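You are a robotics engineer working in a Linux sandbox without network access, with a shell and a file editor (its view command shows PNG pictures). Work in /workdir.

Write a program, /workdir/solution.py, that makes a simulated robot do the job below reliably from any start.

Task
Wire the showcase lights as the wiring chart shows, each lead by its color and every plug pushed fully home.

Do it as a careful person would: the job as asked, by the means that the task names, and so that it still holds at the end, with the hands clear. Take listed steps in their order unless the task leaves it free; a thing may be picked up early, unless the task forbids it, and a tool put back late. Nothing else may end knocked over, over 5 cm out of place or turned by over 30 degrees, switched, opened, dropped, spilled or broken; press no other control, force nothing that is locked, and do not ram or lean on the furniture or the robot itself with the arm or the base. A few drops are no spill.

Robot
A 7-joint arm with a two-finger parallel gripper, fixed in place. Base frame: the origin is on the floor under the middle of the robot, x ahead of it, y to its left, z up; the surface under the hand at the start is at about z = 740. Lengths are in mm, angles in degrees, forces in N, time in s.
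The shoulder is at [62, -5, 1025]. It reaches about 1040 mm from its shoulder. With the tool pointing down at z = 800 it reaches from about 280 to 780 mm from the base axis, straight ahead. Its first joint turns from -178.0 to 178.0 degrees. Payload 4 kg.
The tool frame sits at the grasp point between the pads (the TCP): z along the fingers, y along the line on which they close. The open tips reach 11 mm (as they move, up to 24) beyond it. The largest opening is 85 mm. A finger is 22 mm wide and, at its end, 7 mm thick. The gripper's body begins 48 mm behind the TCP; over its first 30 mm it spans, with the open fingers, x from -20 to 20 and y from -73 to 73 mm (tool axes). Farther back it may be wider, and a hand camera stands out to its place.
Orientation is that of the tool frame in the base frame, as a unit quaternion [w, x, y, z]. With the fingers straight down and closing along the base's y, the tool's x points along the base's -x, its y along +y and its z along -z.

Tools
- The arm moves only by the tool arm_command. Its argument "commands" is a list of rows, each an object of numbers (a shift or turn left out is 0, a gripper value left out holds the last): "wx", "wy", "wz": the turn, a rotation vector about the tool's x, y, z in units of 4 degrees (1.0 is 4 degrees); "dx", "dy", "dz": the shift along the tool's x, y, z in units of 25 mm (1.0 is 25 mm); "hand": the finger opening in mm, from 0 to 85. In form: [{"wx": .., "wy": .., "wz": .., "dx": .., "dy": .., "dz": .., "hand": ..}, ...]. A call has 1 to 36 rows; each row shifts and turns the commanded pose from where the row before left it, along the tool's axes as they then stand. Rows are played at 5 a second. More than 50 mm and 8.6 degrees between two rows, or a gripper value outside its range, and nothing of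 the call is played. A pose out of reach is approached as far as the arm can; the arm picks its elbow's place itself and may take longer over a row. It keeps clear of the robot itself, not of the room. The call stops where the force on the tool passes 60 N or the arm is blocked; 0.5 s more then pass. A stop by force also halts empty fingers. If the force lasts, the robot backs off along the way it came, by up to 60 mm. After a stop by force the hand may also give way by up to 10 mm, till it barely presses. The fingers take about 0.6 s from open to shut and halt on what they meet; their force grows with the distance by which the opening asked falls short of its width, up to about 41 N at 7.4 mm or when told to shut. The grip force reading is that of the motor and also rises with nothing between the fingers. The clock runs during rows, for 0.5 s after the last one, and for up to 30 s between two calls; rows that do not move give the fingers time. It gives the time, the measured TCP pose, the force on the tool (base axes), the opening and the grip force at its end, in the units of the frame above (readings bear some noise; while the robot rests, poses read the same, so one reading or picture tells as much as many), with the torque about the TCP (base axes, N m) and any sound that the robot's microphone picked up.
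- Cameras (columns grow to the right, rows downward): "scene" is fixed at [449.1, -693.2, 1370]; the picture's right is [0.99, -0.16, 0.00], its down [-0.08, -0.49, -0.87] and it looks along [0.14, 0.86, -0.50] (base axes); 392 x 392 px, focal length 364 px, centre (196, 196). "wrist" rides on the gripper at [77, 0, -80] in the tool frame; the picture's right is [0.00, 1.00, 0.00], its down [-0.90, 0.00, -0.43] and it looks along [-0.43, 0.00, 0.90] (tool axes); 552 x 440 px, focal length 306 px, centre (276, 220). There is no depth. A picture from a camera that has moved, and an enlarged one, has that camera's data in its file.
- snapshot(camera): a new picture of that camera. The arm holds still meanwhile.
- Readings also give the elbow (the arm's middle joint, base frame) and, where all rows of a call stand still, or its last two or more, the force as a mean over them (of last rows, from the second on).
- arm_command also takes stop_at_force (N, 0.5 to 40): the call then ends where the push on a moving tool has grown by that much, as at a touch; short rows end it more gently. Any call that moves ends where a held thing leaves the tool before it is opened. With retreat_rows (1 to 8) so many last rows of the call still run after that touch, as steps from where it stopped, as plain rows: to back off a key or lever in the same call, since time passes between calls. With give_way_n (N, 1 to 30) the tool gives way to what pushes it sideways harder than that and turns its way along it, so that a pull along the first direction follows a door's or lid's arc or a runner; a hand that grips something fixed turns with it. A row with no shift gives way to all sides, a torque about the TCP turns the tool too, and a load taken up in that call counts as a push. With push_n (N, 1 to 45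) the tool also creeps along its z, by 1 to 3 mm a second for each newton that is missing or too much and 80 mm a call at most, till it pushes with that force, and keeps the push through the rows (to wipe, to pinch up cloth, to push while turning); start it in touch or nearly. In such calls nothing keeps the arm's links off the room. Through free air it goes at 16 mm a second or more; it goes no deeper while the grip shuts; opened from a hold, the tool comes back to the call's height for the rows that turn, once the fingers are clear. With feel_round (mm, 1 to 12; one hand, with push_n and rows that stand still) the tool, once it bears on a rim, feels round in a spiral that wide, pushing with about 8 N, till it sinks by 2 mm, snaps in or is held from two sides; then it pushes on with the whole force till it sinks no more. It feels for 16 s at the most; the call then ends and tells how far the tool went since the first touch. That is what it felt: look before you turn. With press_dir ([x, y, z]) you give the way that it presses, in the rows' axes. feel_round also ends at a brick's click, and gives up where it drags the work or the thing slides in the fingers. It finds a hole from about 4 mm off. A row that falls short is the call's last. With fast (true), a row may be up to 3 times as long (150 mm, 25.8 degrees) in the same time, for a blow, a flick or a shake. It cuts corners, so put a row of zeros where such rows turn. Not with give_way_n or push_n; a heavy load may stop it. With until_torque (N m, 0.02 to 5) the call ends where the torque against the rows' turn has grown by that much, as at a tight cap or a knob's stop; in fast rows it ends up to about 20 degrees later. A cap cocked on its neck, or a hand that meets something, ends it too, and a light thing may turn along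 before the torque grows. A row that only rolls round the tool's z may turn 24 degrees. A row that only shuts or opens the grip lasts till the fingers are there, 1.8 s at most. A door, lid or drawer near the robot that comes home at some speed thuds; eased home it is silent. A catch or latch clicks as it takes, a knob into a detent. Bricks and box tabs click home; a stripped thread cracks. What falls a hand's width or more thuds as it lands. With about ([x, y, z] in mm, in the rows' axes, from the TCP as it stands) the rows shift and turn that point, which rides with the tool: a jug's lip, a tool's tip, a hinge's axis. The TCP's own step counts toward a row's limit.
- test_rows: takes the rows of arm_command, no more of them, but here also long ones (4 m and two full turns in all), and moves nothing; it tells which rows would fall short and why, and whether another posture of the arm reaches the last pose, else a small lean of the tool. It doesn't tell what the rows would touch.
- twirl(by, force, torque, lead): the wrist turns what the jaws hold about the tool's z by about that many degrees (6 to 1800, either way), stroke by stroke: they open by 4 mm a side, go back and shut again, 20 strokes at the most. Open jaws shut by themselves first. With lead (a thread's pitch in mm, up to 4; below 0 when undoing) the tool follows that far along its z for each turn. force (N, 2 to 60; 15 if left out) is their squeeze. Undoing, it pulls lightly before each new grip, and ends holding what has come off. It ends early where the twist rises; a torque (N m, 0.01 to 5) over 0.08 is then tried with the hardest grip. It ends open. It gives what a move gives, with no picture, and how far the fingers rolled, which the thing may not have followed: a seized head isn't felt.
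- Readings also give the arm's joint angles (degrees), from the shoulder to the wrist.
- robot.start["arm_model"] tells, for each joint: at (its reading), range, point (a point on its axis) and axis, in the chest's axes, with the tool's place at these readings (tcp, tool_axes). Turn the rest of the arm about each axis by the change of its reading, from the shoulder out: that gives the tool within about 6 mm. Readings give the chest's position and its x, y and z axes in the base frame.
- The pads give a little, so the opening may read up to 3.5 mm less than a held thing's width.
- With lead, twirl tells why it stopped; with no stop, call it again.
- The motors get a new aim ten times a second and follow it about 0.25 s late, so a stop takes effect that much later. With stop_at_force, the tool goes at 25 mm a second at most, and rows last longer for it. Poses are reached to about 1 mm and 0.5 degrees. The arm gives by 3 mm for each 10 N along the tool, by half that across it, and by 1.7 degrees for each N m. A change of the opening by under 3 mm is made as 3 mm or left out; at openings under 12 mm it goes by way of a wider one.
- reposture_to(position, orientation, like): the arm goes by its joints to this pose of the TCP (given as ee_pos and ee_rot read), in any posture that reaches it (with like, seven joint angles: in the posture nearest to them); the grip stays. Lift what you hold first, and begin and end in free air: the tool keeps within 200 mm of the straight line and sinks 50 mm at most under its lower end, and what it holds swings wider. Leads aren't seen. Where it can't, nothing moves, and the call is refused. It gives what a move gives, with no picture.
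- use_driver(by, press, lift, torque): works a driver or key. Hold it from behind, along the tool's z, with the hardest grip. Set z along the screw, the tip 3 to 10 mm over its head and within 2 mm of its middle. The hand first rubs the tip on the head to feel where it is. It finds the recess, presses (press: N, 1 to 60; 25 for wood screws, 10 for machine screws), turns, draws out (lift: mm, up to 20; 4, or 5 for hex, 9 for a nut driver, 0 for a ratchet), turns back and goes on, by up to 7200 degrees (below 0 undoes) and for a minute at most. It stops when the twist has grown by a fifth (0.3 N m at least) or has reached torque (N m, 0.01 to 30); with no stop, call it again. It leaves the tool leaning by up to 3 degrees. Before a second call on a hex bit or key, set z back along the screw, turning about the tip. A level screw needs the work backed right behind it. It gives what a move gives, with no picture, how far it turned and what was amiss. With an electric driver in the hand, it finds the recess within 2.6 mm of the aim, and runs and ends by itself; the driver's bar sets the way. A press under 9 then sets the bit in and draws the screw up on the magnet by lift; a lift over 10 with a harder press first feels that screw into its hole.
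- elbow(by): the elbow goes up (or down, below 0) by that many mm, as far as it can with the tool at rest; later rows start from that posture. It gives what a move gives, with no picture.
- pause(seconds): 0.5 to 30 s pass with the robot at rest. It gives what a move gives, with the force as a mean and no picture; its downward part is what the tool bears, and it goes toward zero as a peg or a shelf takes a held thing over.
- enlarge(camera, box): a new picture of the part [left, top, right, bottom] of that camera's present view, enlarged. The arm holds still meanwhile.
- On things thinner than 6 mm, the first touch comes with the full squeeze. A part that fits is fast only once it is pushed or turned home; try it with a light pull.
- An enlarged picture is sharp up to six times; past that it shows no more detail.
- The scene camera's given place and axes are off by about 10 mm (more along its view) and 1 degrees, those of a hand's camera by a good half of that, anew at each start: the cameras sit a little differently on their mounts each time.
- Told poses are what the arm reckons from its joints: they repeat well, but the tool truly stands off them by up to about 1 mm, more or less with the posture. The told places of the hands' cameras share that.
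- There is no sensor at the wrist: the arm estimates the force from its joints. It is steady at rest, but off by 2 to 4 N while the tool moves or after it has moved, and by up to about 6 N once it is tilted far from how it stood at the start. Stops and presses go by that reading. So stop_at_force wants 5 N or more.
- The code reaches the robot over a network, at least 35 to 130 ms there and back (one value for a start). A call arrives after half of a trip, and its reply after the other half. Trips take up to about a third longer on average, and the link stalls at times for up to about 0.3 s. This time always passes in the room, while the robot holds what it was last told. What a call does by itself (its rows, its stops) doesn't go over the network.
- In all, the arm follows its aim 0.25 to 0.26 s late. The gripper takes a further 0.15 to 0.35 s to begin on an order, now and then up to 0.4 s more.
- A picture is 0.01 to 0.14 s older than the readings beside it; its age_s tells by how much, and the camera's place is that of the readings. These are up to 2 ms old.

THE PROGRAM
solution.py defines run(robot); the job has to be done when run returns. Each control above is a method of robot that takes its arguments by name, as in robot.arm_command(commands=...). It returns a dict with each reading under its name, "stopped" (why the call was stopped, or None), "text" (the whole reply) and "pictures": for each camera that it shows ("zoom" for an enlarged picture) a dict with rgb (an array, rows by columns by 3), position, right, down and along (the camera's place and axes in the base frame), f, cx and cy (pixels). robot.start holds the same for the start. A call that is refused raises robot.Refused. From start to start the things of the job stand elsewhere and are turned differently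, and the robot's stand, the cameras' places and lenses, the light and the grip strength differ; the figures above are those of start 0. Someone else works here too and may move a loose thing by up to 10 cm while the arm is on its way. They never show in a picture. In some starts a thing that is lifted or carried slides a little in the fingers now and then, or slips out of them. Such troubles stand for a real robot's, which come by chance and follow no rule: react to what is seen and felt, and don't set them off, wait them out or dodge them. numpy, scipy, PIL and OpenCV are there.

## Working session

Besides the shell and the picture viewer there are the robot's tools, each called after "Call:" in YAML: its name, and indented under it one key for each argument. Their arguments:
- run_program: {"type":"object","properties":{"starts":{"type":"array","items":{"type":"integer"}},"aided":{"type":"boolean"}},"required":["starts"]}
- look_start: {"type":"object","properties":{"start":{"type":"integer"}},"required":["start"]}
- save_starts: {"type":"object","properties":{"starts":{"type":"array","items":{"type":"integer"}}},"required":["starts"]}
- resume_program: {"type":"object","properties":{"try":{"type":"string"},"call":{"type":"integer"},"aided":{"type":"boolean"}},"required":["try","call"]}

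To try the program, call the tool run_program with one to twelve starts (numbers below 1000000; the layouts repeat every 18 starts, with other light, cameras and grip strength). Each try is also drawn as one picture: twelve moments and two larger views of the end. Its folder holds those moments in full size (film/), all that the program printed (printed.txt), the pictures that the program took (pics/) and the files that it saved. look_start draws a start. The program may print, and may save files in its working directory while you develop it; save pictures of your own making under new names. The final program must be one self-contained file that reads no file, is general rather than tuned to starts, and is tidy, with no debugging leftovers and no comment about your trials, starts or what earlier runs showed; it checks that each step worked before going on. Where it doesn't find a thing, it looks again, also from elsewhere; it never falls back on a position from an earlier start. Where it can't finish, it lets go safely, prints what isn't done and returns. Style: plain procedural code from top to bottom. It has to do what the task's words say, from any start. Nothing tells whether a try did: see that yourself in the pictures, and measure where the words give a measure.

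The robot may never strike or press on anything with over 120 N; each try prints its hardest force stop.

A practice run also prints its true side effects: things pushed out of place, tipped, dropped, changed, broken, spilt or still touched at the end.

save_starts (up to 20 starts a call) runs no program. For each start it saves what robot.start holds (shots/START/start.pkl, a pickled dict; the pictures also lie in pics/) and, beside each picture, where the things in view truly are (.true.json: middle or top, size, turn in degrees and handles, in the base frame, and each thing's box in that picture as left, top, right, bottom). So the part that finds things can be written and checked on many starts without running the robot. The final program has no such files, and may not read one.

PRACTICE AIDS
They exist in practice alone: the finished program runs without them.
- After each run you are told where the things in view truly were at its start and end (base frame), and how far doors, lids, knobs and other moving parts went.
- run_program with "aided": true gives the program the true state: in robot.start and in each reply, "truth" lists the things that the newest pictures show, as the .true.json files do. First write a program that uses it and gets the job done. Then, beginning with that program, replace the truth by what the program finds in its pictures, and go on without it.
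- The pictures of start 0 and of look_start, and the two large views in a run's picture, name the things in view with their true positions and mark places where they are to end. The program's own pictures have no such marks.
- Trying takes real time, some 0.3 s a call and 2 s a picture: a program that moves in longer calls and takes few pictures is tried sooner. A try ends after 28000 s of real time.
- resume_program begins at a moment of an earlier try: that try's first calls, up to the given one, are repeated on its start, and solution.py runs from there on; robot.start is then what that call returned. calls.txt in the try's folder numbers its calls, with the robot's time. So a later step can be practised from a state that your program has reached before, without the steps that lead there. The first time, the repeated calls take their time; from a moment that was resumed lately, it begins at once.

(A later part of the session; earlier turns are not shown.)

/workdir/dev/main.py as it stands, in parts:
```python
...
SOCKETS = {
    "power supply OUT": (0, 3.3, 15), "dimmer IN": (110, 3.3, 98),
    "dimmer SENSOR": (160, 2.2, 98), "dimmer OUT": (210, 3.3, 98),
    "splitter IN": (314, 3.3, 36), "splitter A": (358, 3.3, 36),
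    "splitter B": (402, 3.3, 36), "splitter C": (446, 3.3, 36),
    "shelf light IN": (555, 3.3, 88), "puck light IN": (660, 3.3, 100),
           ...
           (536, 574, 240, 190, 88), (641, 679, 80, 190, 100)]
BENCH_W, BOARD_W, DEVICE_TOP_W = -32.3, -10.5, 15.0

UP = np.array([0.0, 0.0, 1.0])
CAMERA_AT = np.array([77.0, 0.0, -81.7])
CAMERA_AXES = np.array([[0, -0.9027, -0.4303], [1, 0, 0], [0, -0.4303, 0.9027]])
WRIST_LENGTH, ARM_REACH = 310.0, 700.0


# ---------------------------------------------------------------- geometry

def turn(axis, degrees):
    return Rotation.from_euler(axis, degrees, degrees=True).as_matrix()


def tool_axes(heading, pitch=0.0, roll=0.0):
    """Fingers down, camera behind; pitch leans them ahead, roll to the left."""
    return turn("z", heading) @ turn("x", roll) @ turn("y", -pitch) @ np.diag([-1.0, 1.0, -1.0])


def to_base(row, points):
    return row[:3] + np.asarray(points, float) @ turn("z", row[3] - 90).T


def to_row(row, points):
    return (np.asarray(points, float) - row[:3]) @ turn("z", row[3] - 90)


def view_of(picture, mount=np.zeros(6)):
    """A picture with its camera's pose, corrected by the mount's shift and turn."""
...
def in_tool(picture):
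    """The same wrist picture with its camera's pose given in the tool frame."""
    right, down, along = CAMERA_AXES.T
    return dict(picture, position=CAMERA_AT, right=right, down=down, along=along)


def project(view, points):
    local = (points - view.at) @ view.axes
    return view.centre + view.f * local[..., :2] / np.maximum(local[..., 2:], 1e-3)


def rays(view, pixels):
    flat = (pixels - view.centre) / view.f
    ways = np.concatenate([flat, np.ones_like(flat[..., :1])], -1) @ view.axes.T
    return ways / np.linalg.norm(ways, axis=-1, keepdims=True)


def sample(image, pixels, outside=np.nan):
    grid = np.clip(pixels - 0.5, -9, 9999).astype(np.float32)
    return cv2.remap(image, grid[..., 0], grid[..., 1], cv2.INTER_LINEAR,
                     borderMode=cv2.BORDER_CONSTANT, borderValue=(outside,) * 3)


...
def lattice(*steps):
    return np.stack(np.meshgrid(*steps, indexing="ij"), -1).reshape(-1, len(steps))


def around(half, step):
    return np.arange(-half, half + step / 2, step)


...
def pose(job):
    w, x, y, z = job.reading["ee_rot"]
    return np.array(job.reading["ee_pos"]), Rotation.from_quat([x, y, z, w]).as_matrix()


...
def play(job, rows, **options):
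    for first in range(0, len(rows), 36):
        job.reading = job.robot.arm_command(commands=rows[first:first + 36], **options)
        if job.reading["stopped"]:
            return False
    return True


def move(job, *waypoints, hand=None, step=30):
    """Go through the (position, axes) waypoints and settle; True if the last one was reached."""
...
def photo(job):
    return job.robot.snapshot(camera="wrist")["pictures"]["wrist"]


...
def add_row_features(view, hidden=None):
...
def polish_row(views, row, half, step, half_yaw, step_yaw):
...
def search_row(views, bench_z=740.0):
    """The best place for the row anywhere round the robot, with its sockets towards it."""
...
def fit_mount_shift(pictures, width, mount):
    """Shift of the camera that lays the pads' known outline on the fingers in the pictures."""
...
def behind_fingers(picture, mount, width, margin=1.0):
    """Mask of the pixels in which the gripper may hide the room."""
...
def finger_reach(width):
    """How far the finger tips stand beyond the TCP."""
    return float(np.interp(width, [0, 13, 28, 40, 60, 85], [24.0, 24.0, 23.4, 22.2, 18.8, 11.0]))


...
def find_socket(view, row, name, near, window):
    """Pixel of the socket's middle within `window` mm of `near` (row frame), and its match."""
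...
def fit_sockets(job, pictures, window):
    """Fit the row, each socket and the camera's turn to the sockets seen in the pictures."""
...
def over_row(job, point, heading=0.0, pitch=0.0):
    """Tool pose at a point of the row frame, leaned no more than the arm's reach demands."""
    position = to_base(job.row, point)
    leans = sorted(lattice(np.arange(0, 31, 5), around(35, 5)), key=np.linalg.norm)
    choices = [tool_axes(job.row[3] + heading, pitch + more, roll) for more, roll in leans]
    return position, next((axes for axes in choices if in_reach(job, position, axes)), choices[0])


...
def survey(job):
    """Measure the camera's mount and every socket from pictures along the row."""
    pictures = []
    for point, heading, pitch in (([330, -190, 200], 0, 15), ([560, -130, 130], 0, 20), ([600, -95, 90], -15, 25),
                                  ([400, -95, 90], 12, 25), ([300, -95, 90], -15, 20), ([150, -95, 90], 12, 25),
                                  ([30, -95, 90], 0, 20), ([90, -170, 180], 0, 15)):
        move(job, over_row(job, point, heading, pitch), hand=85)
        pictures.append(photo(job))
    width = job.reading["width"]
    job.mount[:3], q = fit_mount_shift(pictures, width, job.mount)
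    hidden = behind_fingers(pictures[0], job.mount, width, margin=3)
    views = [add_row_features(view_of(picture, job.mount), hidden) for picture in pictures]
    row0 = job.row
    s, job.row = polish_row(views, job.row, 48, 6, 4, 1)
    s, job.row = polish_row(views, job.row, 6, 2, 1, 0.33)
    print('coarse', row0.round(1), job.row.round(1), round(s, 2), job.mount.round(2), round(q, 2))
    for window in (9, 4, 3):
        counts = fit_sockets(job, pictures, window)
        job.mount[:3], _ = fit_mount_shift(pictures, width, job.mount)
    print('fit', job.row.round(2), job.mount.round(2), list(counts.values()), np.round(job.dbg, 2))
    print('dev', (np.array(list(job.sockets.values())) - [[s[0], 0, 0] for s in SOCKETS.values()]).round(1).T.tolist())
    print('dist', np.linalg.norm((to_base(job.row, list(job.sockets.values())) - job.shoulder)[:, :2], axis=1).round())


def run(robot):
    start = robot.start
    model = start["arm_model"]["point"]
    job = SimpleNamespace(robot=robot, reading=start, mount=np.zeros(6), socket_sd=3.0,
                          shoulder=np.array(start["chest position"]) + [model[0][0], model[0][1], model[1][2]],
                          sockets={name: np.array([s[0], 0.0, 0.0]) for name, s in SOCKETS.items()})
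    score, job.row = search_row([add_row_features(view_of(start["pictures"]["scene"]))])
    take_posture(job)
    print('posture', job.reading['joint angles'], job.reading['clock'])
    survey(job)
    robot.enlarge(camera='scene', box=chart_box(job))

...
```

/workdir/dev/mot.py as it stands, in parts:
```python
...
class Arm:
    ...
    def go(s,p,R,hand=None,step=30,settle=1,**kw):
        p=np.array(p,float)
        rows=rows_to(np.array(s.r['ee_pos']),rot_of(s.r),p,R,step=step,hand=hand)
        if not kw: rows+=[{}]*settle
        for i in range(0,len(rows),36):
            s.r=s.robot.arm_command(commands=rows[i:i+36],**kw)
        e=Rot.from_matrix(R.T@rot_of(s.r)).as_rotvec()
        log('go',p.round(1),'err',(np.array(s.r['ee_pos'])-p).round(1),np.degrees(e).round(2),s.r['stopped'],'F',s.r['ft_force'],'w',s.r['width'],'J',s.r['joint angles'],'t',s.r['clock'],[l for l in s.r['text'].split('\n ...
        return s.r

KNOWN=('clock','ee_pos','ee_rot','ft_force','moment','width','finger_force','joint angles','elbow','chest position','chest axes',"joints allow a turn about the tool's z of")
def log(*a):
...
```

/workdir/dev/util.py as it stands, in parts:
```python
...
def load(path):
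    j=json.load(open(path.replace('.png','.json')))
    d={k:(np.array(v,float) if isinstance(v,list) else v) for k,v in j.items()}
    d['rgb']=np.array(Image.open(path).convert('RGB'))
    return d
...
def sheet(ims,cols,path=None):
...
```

```bash
cd /workdir; cat > dev/p2.py <<'EOF'


# ---------------------------------------------------------------- plugs in pictures

def color_maps(rgb, bench):
    """For each lead color, how strongly each pixel shows it (about 1 on the lead, 0 on the bench)."""
    level = cv2.GaussianBlur(rgb.astype(np.float32), (0, 0), 0.6) / bench.astype(np.float32)
    r, g, b = np.moveaxis(level, 2, 0)
    top = level.max(axis=2)
    scale = np.maximum(top, 0.3)
    maps = {"red": (r - np.maximum(g, b)) / scale, "blue": (b - np.maximum(r, g)) / scale - 0.1,
            "yellow": (np.minimum(r, g) - b) / scale - 0.12,
            "green": np.minimum(g - r, 2.2 * (g - b)) / scale}
    maps = {color: np.clip((m - 0.1) / 0.3, 0, 1) for color, m in maps.items()}
    colored = np.max(list(maps.values()), axis=0)
    maps["black"] = np.clip((0.85 - top) / 0.35, 0, 1) * np.clip(1 - 1.5 * colored, 0, 1)
    return maps


def look(job, box=None):
    """A wrist view, whole or enlarged, with its color maps; what the gripper hides is NaN."""
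    picture = photo(job) if box is None else job.robot.enlarge(camera="wrist", box=box)["pictures"]["zoom"]
    return with_maps(job, picture, job.reading["width"])


def with_maps(job, picture, width):
    view = view_of(picture, job.mount)
    view.picture = picture
    hidden = behind_fingers(picture, job.mount, width)
    if picture["f"] < 400:
        spots = to_base(job.row, lattice(np.arange(-150, 800, 8), np.arange(-280, -30, 8), [BENCH_W]))
        shown = sample(np.where(hidden[..., None], np.nan, view.rgb).astype(np.float32), project(view, spots)[None])[0]
        shown = shown[np.isfinite(shown[:, 0])]
        if len(shown) > 150:
            job.bench_rgb = np.median(shown, axis=0)
    view.maps = {color: np.where(hidden, np.nan, m).astype(np.float32)
                 for color, m in color_maps(view.rgb, job.bench_rgb).items()}
    return view


def plug_stencil(heading):
    """Weights on a 1 mm grid that answer to a plug's body and strain relief at this heading."""
    u, v = np.meshgrid(around(30, 1), around(30, 1))
    ahead = v * np.cos(np.radians(heading)) - u * np.sin(np.radians(heading))
    aside = abs(u * np.cos(np.radians(heading)) + v * np.sin(np.radians(heading)))
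    parts = [(1.0, (abs(ahead) < 12.5) & (aside < 6) & (aside > 2.5)),
             (0.3, (abs(ahead + 20) < 4.5) & (aside < 2.8)),
             (-0.8, (abs(ahead) < 14) & (abs(aside - 11.5) < 2)),
             (-0.3, (abs(ahead + 22) < 3.5) & (abs(aside - 8) < 2)),
             (-0.4, (abs(ahead - 21.5) < 3) & (aside < 7))]
    return sum(weight * part / part.sum() for weight, part in parts).astype(np.float32) / 1.3


def loose_plugs(job, view, color):
    """Plugs of this color that lie on the bench in the view, best first."""
    us, vs = np.arange(-260.0, 900), np.arange(-350.0, 20)
    spots = to_base(job.row, np.dstack([*np.meshgrid(us, vs), np.full((len(vs), len(us)), LYING_W)]))
    shown = sample(view.maps[color], project(view, spots))
    whole = cv2.erode(np.isfinite(shown).astype(np.uint8), np.ones((25, 25))) > 0
    shown = np.nan_to_num(shown)
    headings = np.arange(-180, 180, 10)
    scores = np.array([cv2.filter2D(shown, -1, plug_stencil(h)) for h in headings])
    best = scores.max(axis=0) * whole * (vs < -6)[:, None]
    seated = project(view, to_base(job.row, [job.sockets[name] - [0, BODY_HALF, 0] for name in job.plugged]).reshape(-1, 3))
    plugs = []
    while best.max() > 0.55 and len(plugs) < 3:
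        i, j = np.unravel_index(best.argmax(), best.shape)
        score, at = best[i, j], spots[i, j]
        best[max(i - 14, 0):i + 15, max(j - 14, 0):j + 15] = 0
        mm_per_pixel = np.linalg.norm(at - view.at) / view.f
        if not (np.linalg.norm(seated - project(view, at), axis=1) * mm_per_pixel < 12).any():
            axes = turn("z", job.row[3] + headings[scores[:, i, j].argmax()])
            plugs.append(SimpleNamespace(at=at, axes=axes, score=score))
    return plugs


def body_outline(view, at, axes):
    """Points on the plug's body (its own frame) that form its outline, and their normals in the view."""
    ball = lattice(*[around(1, 0.5)] * 3)
    ball = ball[abs(ball).max(axis=1) == 1]
    corners = lattice([-12, 12], [-4.5, 4.5], [-4.5, 4.5])
    points = (corners[:, None] + 2 * ball / np.linalg.norm(ball, axis=1, keepdims=True)).reshape(-1, 3)
    pixels = project(view, at + points @ axes.T)
    hull = cv2.convexHull(pixels.astype(np.float32), returnPoints=False)[:, 0]
    hull = np.r_[hull, hull[0]]
    steps = np.diff(pixels[hull], axis=0)
    run_length = np.r_[0, np.cumsum(np.linalg.norm(steps, axis=1))]
    marks = np.linspace(0, run_length[-1], 120, endpoint=False) + 1e-6
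    outline = np.column_stack([np.interp(marks, run_length, points[hull, k]) for k in range(3)])
    normals = steps[np.searchsorted(run_length, marks) - 1, ::-1] * [1, -1]
    return outline, normals / np.linalg.norm(normals, axis=1, keepdims=True)


def fit_plug(views, color, plug, leeway, reach=(4.0, 2.0, 1.0)):
    """Move a plug (by about `leeway`: mm, then degrees, in its own axes) onto its outline in the views."""
    def moved(x):
        return plug.at + plug.axes @ x[:3], plug.axes @ Rotation.from_rotvec(x[3:], degrees=True).as_matrix()

    def misfit(x):
        at, axes = moved(x)
        gaps = [((project(view, at + points @ axes.T) - edges) * normals).sum(axis=1) / scale / 0.5
                for view, points, normals, edges, scale in matches]
        return np.concatenate(gaps + [x / leeway])

    x = np.zeros(6)
    for span in reach:
        matches, shown = [], 0
        for view in views:
            at, axes = moved(x)
            points, normals = body_outline(view, at, axes)
            scale = view.f / np.linalg.norm(at - view.at)
            offsets = around(span + 0.8, 0.1)
            lines = project(view, at + points @ axes.T)[:, None] + normals[:, None] * offsets[:, None] * scale
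            profile = sample(view.maps[color], lines)
            drop = np.nan_to_num(profile[:, :-16] - profile[:, 16:], nan=-1)
            peak = drop.argmax(axis=1)
            near = (abs(np.arange(drop.shape[1]) - peak[:, None]) <= 10) * np.maximum(drop - 0.6 * drop.max(axis=1)[:, None], 0)
            place = (near * offsets[8:-8]).sum(axis=1) / (near.sum(axis=1) + 1e-9)
            clear = np.isfinite(profile[np.arange(len(peak))[:, None], np.clip(peak[:, None] + [-2, 18], 0, len(offsets) - 1)]).all(axis=1)
            good = (drop.max(axis=1) > 0.35) & clear
            edges = lines[:, len(offsets) // 2] + normals * place[:, None] * scale
            matches.append((view, points[good], normals[good], edges[good], scale))
            shown += np.isfinite(profile[:, len(offsets) // 2]).sum()
        x = least_squares(misfit, x, loss="soft_l1", f_scale=0.7).x
    at, axes = moved(x)
    fitting = int((abs(misfit(x)[:-6]) < 1.2).sum())
    return SimpleNamespace(at=at, axes=axes, shift=x, fitting=fitting, share=fitting / max(shown, 1))


def heading_of(job, axes):
    return (np.degrees(np.arctan2(axes[1, 0], axes[0, 0])) - job.row[3] + 180) % 360 - 180


# ---------------------------------------------------------------- getting ready

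def in_reach(job, position, axes):
    return np.linalg.norm(position - WRIST_LENGTH * axes[:, 2] - job.shoulder) <= ARM_REACH


def over_row(job, point, heading=0.0, pitch=0.0):
    """Tool pose at a point of the row frame, leaned no more than the arm's reach demands."""
    position = to_base(job.row, point)
    leans = sorted(lattice(np.arange(0, 31, 5), around(35, 5)), key=np.linalg.norm)
    choices = [tool_axes(job.row[3] + heading, pitch + more, roll) for more, roll in leans]
    return position, next((axes for axes in choices if in_reach(job, position, axes)), choices[0])


def reposture(job, position, axes, like):
    x, y, z, w = map(float, Rotation.from_matrix(axes).as_quat())
    try:
        job.reading = job.robot.reposture_to(position=position.tolist(), orientation=[w, x, y, z],
                                             like=[float(angle) for angle in like])
    except job.robot.Refused as e:
        print('refused', e)
        return False
    print('posture', job.reading['joint angles'], job.reading['clock'])
    return True


def take_posture(job):
    """Bring the arm before the row with its wrist flipped: only so can the hand turn far both ways."""
    position, axes = over_row(job, [230, -170, 270])
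    move(job, (position, pose(job)[1]), hand=85)
    offset = position - job.shoulder
    azimuth = np.degrees(np.arctan2(offset[1], offset[0]))
    hand_turn = (job.row[3] - azimuth + 180) % 360 - 180
    reposture(job, position, axes, [azimuth, 20, 0, 90, 0, 75, hand_turn - 180])
    straight_wrist = job.shoulder + turn("z", azimuth) @ [490, 0, -75], tool_axes(azimuth, 35)
    for lean in (35, 40):
        move(job, (straight_wrist[0], tool_axes(azimuth, lean)))
        joints = job.reading["joint angles"]
        print('straight', joints)
        if reposture(job, straight_wrist[0], tool_axes(azimuth, lean), [azimuth + 10, joints[1], 10, joints[3], 130, -5, 50]):
            break
    move(job, (position, axes))
    print('home', job.reading['joint angles'], job.reading['clock'])


def survey(job):
    """Measure the camera's mount and every socket from pictures along the row."""
    pictures = []
    for point, heading, pitch in (([330, -190, 200], 0, 15), ([560, -130, 130], 0, 20), ([600, -95, 90], -15, 25),
                                  ([400, -95, 90], 12, 25), ([300, -95, 90], -15, 20), ([150, -95, 90], 12, 20),
                                  ([30, -85, 90], 0, 15), ([90, -150, 160], 0, 10)):
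        move(job, over_row(job, point, heading, pitch), hand=85)
        pictures.append(photo(job))
    width = job.reading["width"]
    job.mount[:3], q = fit_mount_shift(pictures, width, job.mount)
    hidden = behind_fingers(pictures[0], job.mount, width, margin=3)
    views = [add_row_features(view_of(picture, job.mount), hidden) for picture in pictures]
    row0 = job.row
    s, job.row = polish_row(views, job.row, 48, 6, 4, 1)
    s, job.row = polish_row(views, job.row, 6, 2, 1, 0.33)
    print('coarse', row0.round(1), job.row.round(1), round(s, 2), job.mount.round(2), round(q, 2))
    for window in (9, 4, 3):
        counts = fit_sockets(job, pictures, window)
        job.mount[:3], _ = fit_mount_shift(pictures, width, job.mount)
    with_maps(job, pictures[0], width)
    print('fit', job.row.round(2), job.mount.round(2), list(counts.values()), np.round(job.dbg, 2), job.reading['joint angles'])
    print('dev', abs(np.array(list(job.sockets.values())) - [[s[0], 0, 0] for s in SOCKETS.values()]).max(0).round(1), 'dist', np.linalg.norm((to_base(job.row, list(job.sockets.values())) - job.shoulder)[:, :2], axis=1).round()[-1])
    dump(job)


def dump(job):
    import pickle
    pickle.dump({k: v for k, v in vars(job).items() if k not in ('robot', 'reading')}, open('job.pkl', 'wb'))


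def truth_near(job, color, at):
    ts = [t for t in (job.robot.truth or []) if t['name'] == color + ' plug']
    if not ts:
        return None
    t = min(ts, key=lambda t: np.linalg.norm(np.array(t['centre']) - at))
    return t


def vs_truth(job, color, at, axes):
    t = truth_near(job, color, at)
    if t is None:
        return 'no truth'
    mid = at + axes[:, 0] * (PIN[color] - 10) / 2
    return 'err', ((mid - t['centre']) @ axes).round(1).tolist(), round((np.degrees(np.arctan2(axes[1, 0], axes[0, 0])) - t['yaw'] - 90 + 180) % 360 - 180), 'tilt', t['tilt'], 'z', t['centre'][2]


# ---------------------------------------------------------------- one plug

def overview(job, u):
    move(job, over_row(job, [u, -150, 230]), hand=85)
    return look(job)


def grip_pose(job, plug, pitch, roll, clearance):
    """Tool pose that sets the pads on the plug's body with their tips just above the bench."""
    axes = tool_axes(job.row[3] + heading_of(job, plug.axes), pitch, roll)
    corners = lattice([-11, 11], [-PICK_OPENING / 2 - 7, PICK_OPENING / 2 + 7], [finger_reach(13)])
    height = job.row[2] + BENCH_W + clearance - (corners @ axes.T)[:, 2].min()
    aim = plug.at - 1.5 * plug.axes[:, 0]
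    return aim - axes[:, 2] * (height - aim[2]) / -axes[2, 2], axes


def seat_axes(job, name, held):
    """Tool axes that point the held plug into the socket, rolled as the arm's reach demands."""
    home = to_base(job.row, job.sockets[name] - [0, BODY_HALF, 0])
    choices = [turn("z", job.row[3]) @ turn("x", roll) @ held.axes.T for roll in sorted(around(36, 3), key=abs)]
    return next((axes for axes in choices if in_reach(job, home - axes @ held.at, axes)), None)


def choose_lean(job, plug, name):
    leans = sorted(lattice(np.arange(0, 25, 4), around(12, 3)), key=lambda lean: np.hypot(lean[0], 2.5 * lean[1]))
    for most_roll in (22, 37):
        for pitch, roll in leans:
            position, axes = grip_pose(job, plug, pitch, roll, 2)
            held = SimpleNamespace(at=(plug.at - position) @ axes, axes=tool_axes(0, pitch).T)
            seat = seat_axes(job, name, held)
            if in_reach(job, position, axes) and seat is not None and abs(seat[2, 1]) < np.sin(np.radians(most_roll)):
                return pitch, roll
    return 20, 0


def pick(job, color, plug, name):
    pitch, roll = choose_lean(job, plug, name)
    position, axes = grip_pose(job, plug, pitch, roll, 2)
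    move(job, (position + 60 * UP, axes), hand=PICK_OPENING)
    view = look(job)
    near = [p for p in loose_plugs(job, view, color) if np.linalg.norm(p.at - plug.at) < 25]
    if not near:
        print('not seen at hover')
        return None
    plug = fit_plug([view], color, near[0], np.array([5, 5, 0.01, 0.01, 0.01, 10]))
    print('hover', color, to_row(job.row, plug.at).round(1), round(heading_of(job, plug.axes)), 'lean', pitch, roll, 'score', round(near[0].score, 2), round(plug.share, 2), vs_truth(job, color, plug.at, plug.axes))
    position, axes = grip_pose(job, plug, pitch, roll, 2.5)
    move(job, (position + 20 * UP, axes))
    move(job, (position, axes), step=10)
    f0 = job.reading['ft_force']
    position, axes = pose(job)
    view = look(job)
    plug = fit_plug([view], color, plug, np.array([2, 2, 0.01, 0.01, 0.01, 3]))
    play(job, [{"hand": 0.0}, {}, {}])
    print('grip', plug.shift.round(1), f0, job.reading['ft_force'], job.reading['width'], job.reading['finger_force'], job.reading['joint angles'])
    held = SimpleNamespace(at=(plug.at - position) @ axes * [1, 0, 1], axes=tool_axes(0, pitch).T)
    check_held(job, color, held)
    move(job, (position + 45 * UP, axes), step=15)
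    return held


def zoom_box(job, point, half):
    x, y = project(view_of(in_tool(job.robot.start["pictures"]["wrist"]), job.mount), point)
    return [int(x - half * 1.25), int(y - half), int(x + half * 1.25), int(y + half)]


def check_held(job, color, held):
    view = look(job, zoom_box(job, held.at - [8, 0, 0], 60))
    hand_view = view_of(in_tool(view.picture), job.mount)
    hand_view.maps = view.maps
    seen = fit_plug([hand_view], color, held, np.array([2, 0.3, 2, 0.01, 1, 0.01]))
    p, R = pose(job)
    print('held', held.at.round(1), seen.shift.round(2), seen.fitting, round(seen.share, 2), job.reading['width'], vs_truth(job, color, p + R @ held.at, R @ held.axes))
    return view, seen


def extra(r):
    K = ('clock','ee_pos','ee_rot','ft_force','moment','width','finger_force','joint angles','elbow','chest position','chest axes',"joints allow a turn about the tool's z of")
    return [l for l in r['text'].split('\n') if l.split(':')[0] not in K]


def insert(job, color, held, name):
    axes = seat_axes(job, name, held)
    inward = turn("z", job.row[3])[:, 0]
    tip = held.at + held.axes[:, 0] * (BODY_HALF + PIN[color])
    touch = to_base(job.row, job.sockets[name]) - axes @ tip
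    move(job, (touch - 45 * inward + 25 * UP, axes), (touch - 14 * inward + 12 * UP, axes), (touch - 14 * inward, axes), step=20)
    view, seen = check_held(job, color, held)
    pixel, match = find_socket(view, job.row, name, job.sockets[name], 3)
    position, axes = pose(job)
    socket = to_base(job.row, job.sockets[name])
    if match > 0.6:
        way = rays(view, pixel)
        socket = view.at + way * ((socket - view.at) @ inward) / (way @ inward)
    told = view_of(view.picture)
    off = told.at - told.axes @ CAMERA_AXES.T @ CAMERA_AT - position
    print('socket', round(match, 2), (to_row(job.row, socket) - job.sockets[name]).round(2), 'camoff', (off @ turn('z', job.row[3] - 90)).round(2), job.reading['joint angles'])
    touch = socket - off - axes @ tip
    move(job, (touch - 2 * inward, axes), step=8)
    print('before', ((pose(job)[0] - touch) @ turn('z', job.row[3] - 90)).round(1), job.reading['ft_force'])
    play(job, [{}] * 10, push_n=22, feel_round=4, press_dir=(inward @ axes).tolist())
    print('pushed', ((pose(job)[0] - touch) @ turn('z', job.row[3] - 90)).round(1), (np.array(job.reading['ft_force']) @ turn('z', job.row[3] - 90)).round(1), job.reading['clock'], extra(job.reading))
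    play(job, [{"hand": float(PICK_OPENING)}, {}, {}])
    position, _ = pose(job)
    print('opened', ((pose(job)[0] - touch) @ turn('z', job.row[3] - 90)).round(1), extra(job.reading))
    move(job, (position - 20 * axes[:, 2] - 3 * inward, axes), (position - 45 * axes[:, 2] - 10 * inward, axes), step=15)
    view = look(job)
    home = SimpleNamespace(at=to_base(job.row, job.sockets[name] - [0, BODY_HALF, 0]), axes=axes @ held.axes)
    seen = fit_plug([view], color, home, np.array([5, 1, 0.01, 5, 0.01, 0.01]))
    print('seated', seen.shift.round(2), seen.fitting, round(seen.share, 2), vs_truth(job, color, home.at, home.axes))
    job.plugged[name] = color


def run(robot):
    start = robot.start
    model = start["arm_model"]["point"]
    job = SimpleNamespace(robot=robot, reading=start, mount=np.zeros(6), socket_sd=1.0, plugged={},
                          shoulder=np.array(start["chest position"]) + [model[0][0], model[0][1], model[1][2]],
                          sockets={name: np.array([s[0], 0.0, 0.0]) for name, s in SOCKETS.items()})
    score, job.row = search_row([add_row_features(view_of(start["pictures"]["scene"]))])
    take_posture(job)
    survey(job)
    for color, names in WIRING.items():
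        for _ in range(len(names) + 1):
            free = [name for name in names if name not in job.plugged]
            if not free:
                break
            middle = np.mean([job.sockets[name][0] for name in names])
            for u in (np.clip(middle + 40, 120, 540), 150, 350, 550):
                plugs = loose_plugs(job, overview(job, u), color)[:len(free)]
                if len(plugs) == len(free):
                    break
            print('==', color, [(to_row(job.row, p.at)[:2].round().tolist(), round(heading_of(job, p.axes)), round(float(p.score), 2)) for p in plugs])
            if not plugs:
                break
            plugs.sort(key=lambda p: to_row(job.row, p.at)[0])
            k = 0
            if len(plugs) == 2:
                (ul, ur), (sl, sr) = [to_row(job.row, p.at)[0] for p in plugs], [job.sockets[n][0] for n in free]
                k = int(abs(sl - ul) + 500 * (sl > ur - 30) > abs(sr - ur) + 500 * (sr < ul + 30))
            held = pick(job, color, plugs[k], free[k])
            if held is not None:
                insert(job, color, held, free[k])
    overview(job, 150)
    overview(job, 500)
EOF
python3 - <<'EOF'
s=open('/workdir/dev/p1.py').read()
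s=s.replace('''BENCH_W, BOARD_W, DEVICE_TOP_W = -32.3, -10.5, 15.0
''','''BENCH_W, BOARD_W, DEVICE_TOP_W = -32.3, -10.5, 15.0
LYING_W = BENCH_W + 6.5

# The wiring chart: each lead's sockets, from left to right.
WIRING = {
    "black": ["dimmer SENSOR"],
    "red": ["power supply OUT", "dimmer IN"],
    "blue": ["dimmer OUT", "splitter IN"],
    "yellow": ["splitter A", "shelf light IN"],
    "green": ["splitter C", "puck light IN"],
}
BODY_HALF = 14.0
PIN = {"black": 14.0, "red": 9.5, "blue": 9.5, "yellow": 9.5, "green": 9.5}
PICK_OPENING = 26
''')
s=s.replace("return row[:3] + np.asarray(points, float) @","return row[:3] + (np.asarray(points, float) if len(points) else np.zeros((0, 3))) @")
open('/workdir/dev/p1.py','w').write(s)
EOF
cat dev/p1.py dev/p2.py > dev/main.py
cat > dev/t10.py <<'EOF'
import sys,pickle,time,json,glob; sys.path.insert(0,'dev')
from main import *
from util import load,sheet
np.set_printoptions(suppress=True,linewidth=160)
job=SimpleNamespace(row=np.array([459.12,376.04,772.01,45.11]),mount=np.array([2.84,6.59,14.42,0.3,-0.15,-0.19]),plugged={},sockets={})
tr=json.load(open('shots/0/pics/000_scene.true.json'))['things']
job.robot=SimpleNamespace(truth=tr)
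fs=sorted(glob.glob('runs/007_start0/pics/*wrist.png'))
for f in fs[:2]+fs[-1:]:
    t=time.time()
    v=with_maps(job,load(f),85.2)
    for c in WIRING:
        for p in loose_plugs(job,v,c):
            q=fit_plug([v],c,p,np.array([5,5,.01,.01,.01,10]))
            print(f[-13:],c,round(p.score,2),vs_truth(job,c,p.at,p.axes)[1:3],vs_truth(job,c,q.at,q.axes)[1:3],round(q.share,2))
    print(time.time()-t)
sheet([v.rgb]+[(np.nan_to_num(m,nan=.3)*255).astype(np.uint8) for m in v.maps.values()],3,'view/a.png')
EOF
python3 dev/t10.py
```

```text
000_wrist.png red 1.0 ([2.8, 1.8, 0.2], 3) ([0.3, 1.8, 0.2], 0) 0.82
000_wrist.png red 1.0 ([2.9, 2.2, 0.2], 3) ([1.0, 2.5, 0.2], 0) 0.8
000_wrist.png red 0.69 ([11.5, -1.9, 0.2], -167) ([10.3, -2.2, 0.2], -171) 0.32
000_wrist.png blue 0.99 ([2.7, 2.6, 0.2], 2) ([0.1, 2.4, 0.2], 3) 0.68
000_wrist.png blue 0.96 ([3.1, 1.9, 0.2], 2) ([0.7, 1.9, 0.2], 1) 0.71
000_wrist.png blue 0.68 ([11.4, -2.1, 0.2], -168) ([12.8, -3.3, 0.2], -167) 0.33
000_wrist.png yellow 0.87 ([-0.1, 1.0, 0.2], -5) ([-1.0, 1.1, 0.2], -2) 0.68
000_wrist.png yellow 0.84 ([1.5, 0.8, 0.2], 5) ([-0.9, 0.5, 0.2], 0) 0.68
000_wrist.png yellow 0.6 ([13.3, -1.8, 0.2], -165) ([11.2, -1.3, 0.2], -168) 0.44
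000_wrist.png green 0.96 ([2.5, 0.3, 0.2], -5) ([0.2, 0.5, 0.2], 0) 0.7
000_wrist.png green 0.92 ([2.5, 1.2, 0.2], -5) ([0.3, 1.4, 0.2], -2) 0.72
000_wrist.png green 0.69 ([12.1, 0.3, 0.2], 165) ([13.6, 1.0, 0.2], 162) 0.37
2.823087692260742
006_wrist.png black 0.68 ([2.4, 2.0, 0.2], 4) ([-0.2, 1.4, 0.2], 1) 0.57
006_wrist.png black 0.59 ([16.8, -6.3, 0.2], -156) ([17.6, -3.5, 0.2], -162) 0.18
006_wrist.png black 0.55 ([79.4, -4.6, 0.2], -176) ([78.5, 11.6, 0.2], 176) 0.29
006_wrist.png red 1.0 ([0.8, 1.8, 0.2], 3) ([-0.2, 1.6, 0.2], 0) 0.88
006_wrist.png red 0.98 ([1.9, 2.2, 0.2], 3) ([0.4, 2.2, 0.2], 0) 0.82
006_wrist.png red 0.67 ([13.5, -2.2, 0.2], -167) ([11.1, -2.4, 0.2], -168) 0.32
006_wrist.png blue 0.99 ([1.7, 2.5, 0.2], 2) ([0.0, 2.3, 0.2], 3) 0.68
006_wrist.png blue 0.97 ([3.1, 1.9, 0.2], 2) ([0.6, 1.7, 0.2], 0) 0.76
006_wrist.png blue 0.67 ([12.4, -2.1, 0.2], -168) ([8.1, -2.6, 0.2], -171) 0.36
006_wrist.png yellow 0.97 ([1.3, 0.6, 0.2], -5) ([-0.6, 1.3, 0.2], 0) 0.71
006_wrist.png yellow 0.95 ([1.9, 0.2, 0.2], -5) ([-0.2, 0.3, 0.2], -2) 0.72
006_wrist.png yellow 0.64 ([13.3, -1.8, 0.2], -165) ([14.3, -2.0, 0.2], -164) 0.38
006_wrist.png green 0.96 ([1.5, 0.4, 0.2], -5) ([0.1, 0.6, 0.2], -1) 0.73
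006_wrist.png green 0.88 ([1.5, 1.4, 0.2], -5) ([0.4, 1.6, 0.2], -3) 0.56
006_wrist.png green 0.67 ([13.1, 1.3, 0.2], 165) ([11.7, 0.4, 0.2], 162) 0.31
2.7292728424072266
023_wrist.png black 0.83 ([3.0, 1.1, 0.2], -6) ([-0.3, 0.2, 0.2], -1) 0.85
023_wrist.png black 0.65 ([16.0, -0.1, 0.2], 174) ([11.8, 0.1, 0.2], 175) 0.43
023_wrist.png black 0.63 ([187.1, 32.0, 0.2], 84) ([167.1, 80.9, 0.2], 68) 0.2
023_wrist.png red 1.0 ([2.9, 0.2, 0.2], 3) ([0.6, 0.6, 0.2], 0) 0.88
023_wrist.png red 0.97 ([0.8, -0.2, 0.2], 3) ([-0.1, 0.1, 0.2], 0) 0.82
023_wrist.png red 0.71 ([12.0, 1.1, 0.2], 163) ([9.0, -0.2, 0.2], 171) 0.3
023_wrist.png blue 0.97 ([1.0, 0.3, 0.2], 2) ([-0.1, 0.6, 0.2], -3) 0.59
023_wrist.png blue 0.9 ([1.5, -0.1, 0.2], -8) ([0.6, 0.4, 0.2], -5) 0.52
023_wrist.png blue 0.69 ([14.6, 1.6, 0.2], 162) ([15.0, 1.0, 0.2], 162) 0.22
2.6449034214019775
```

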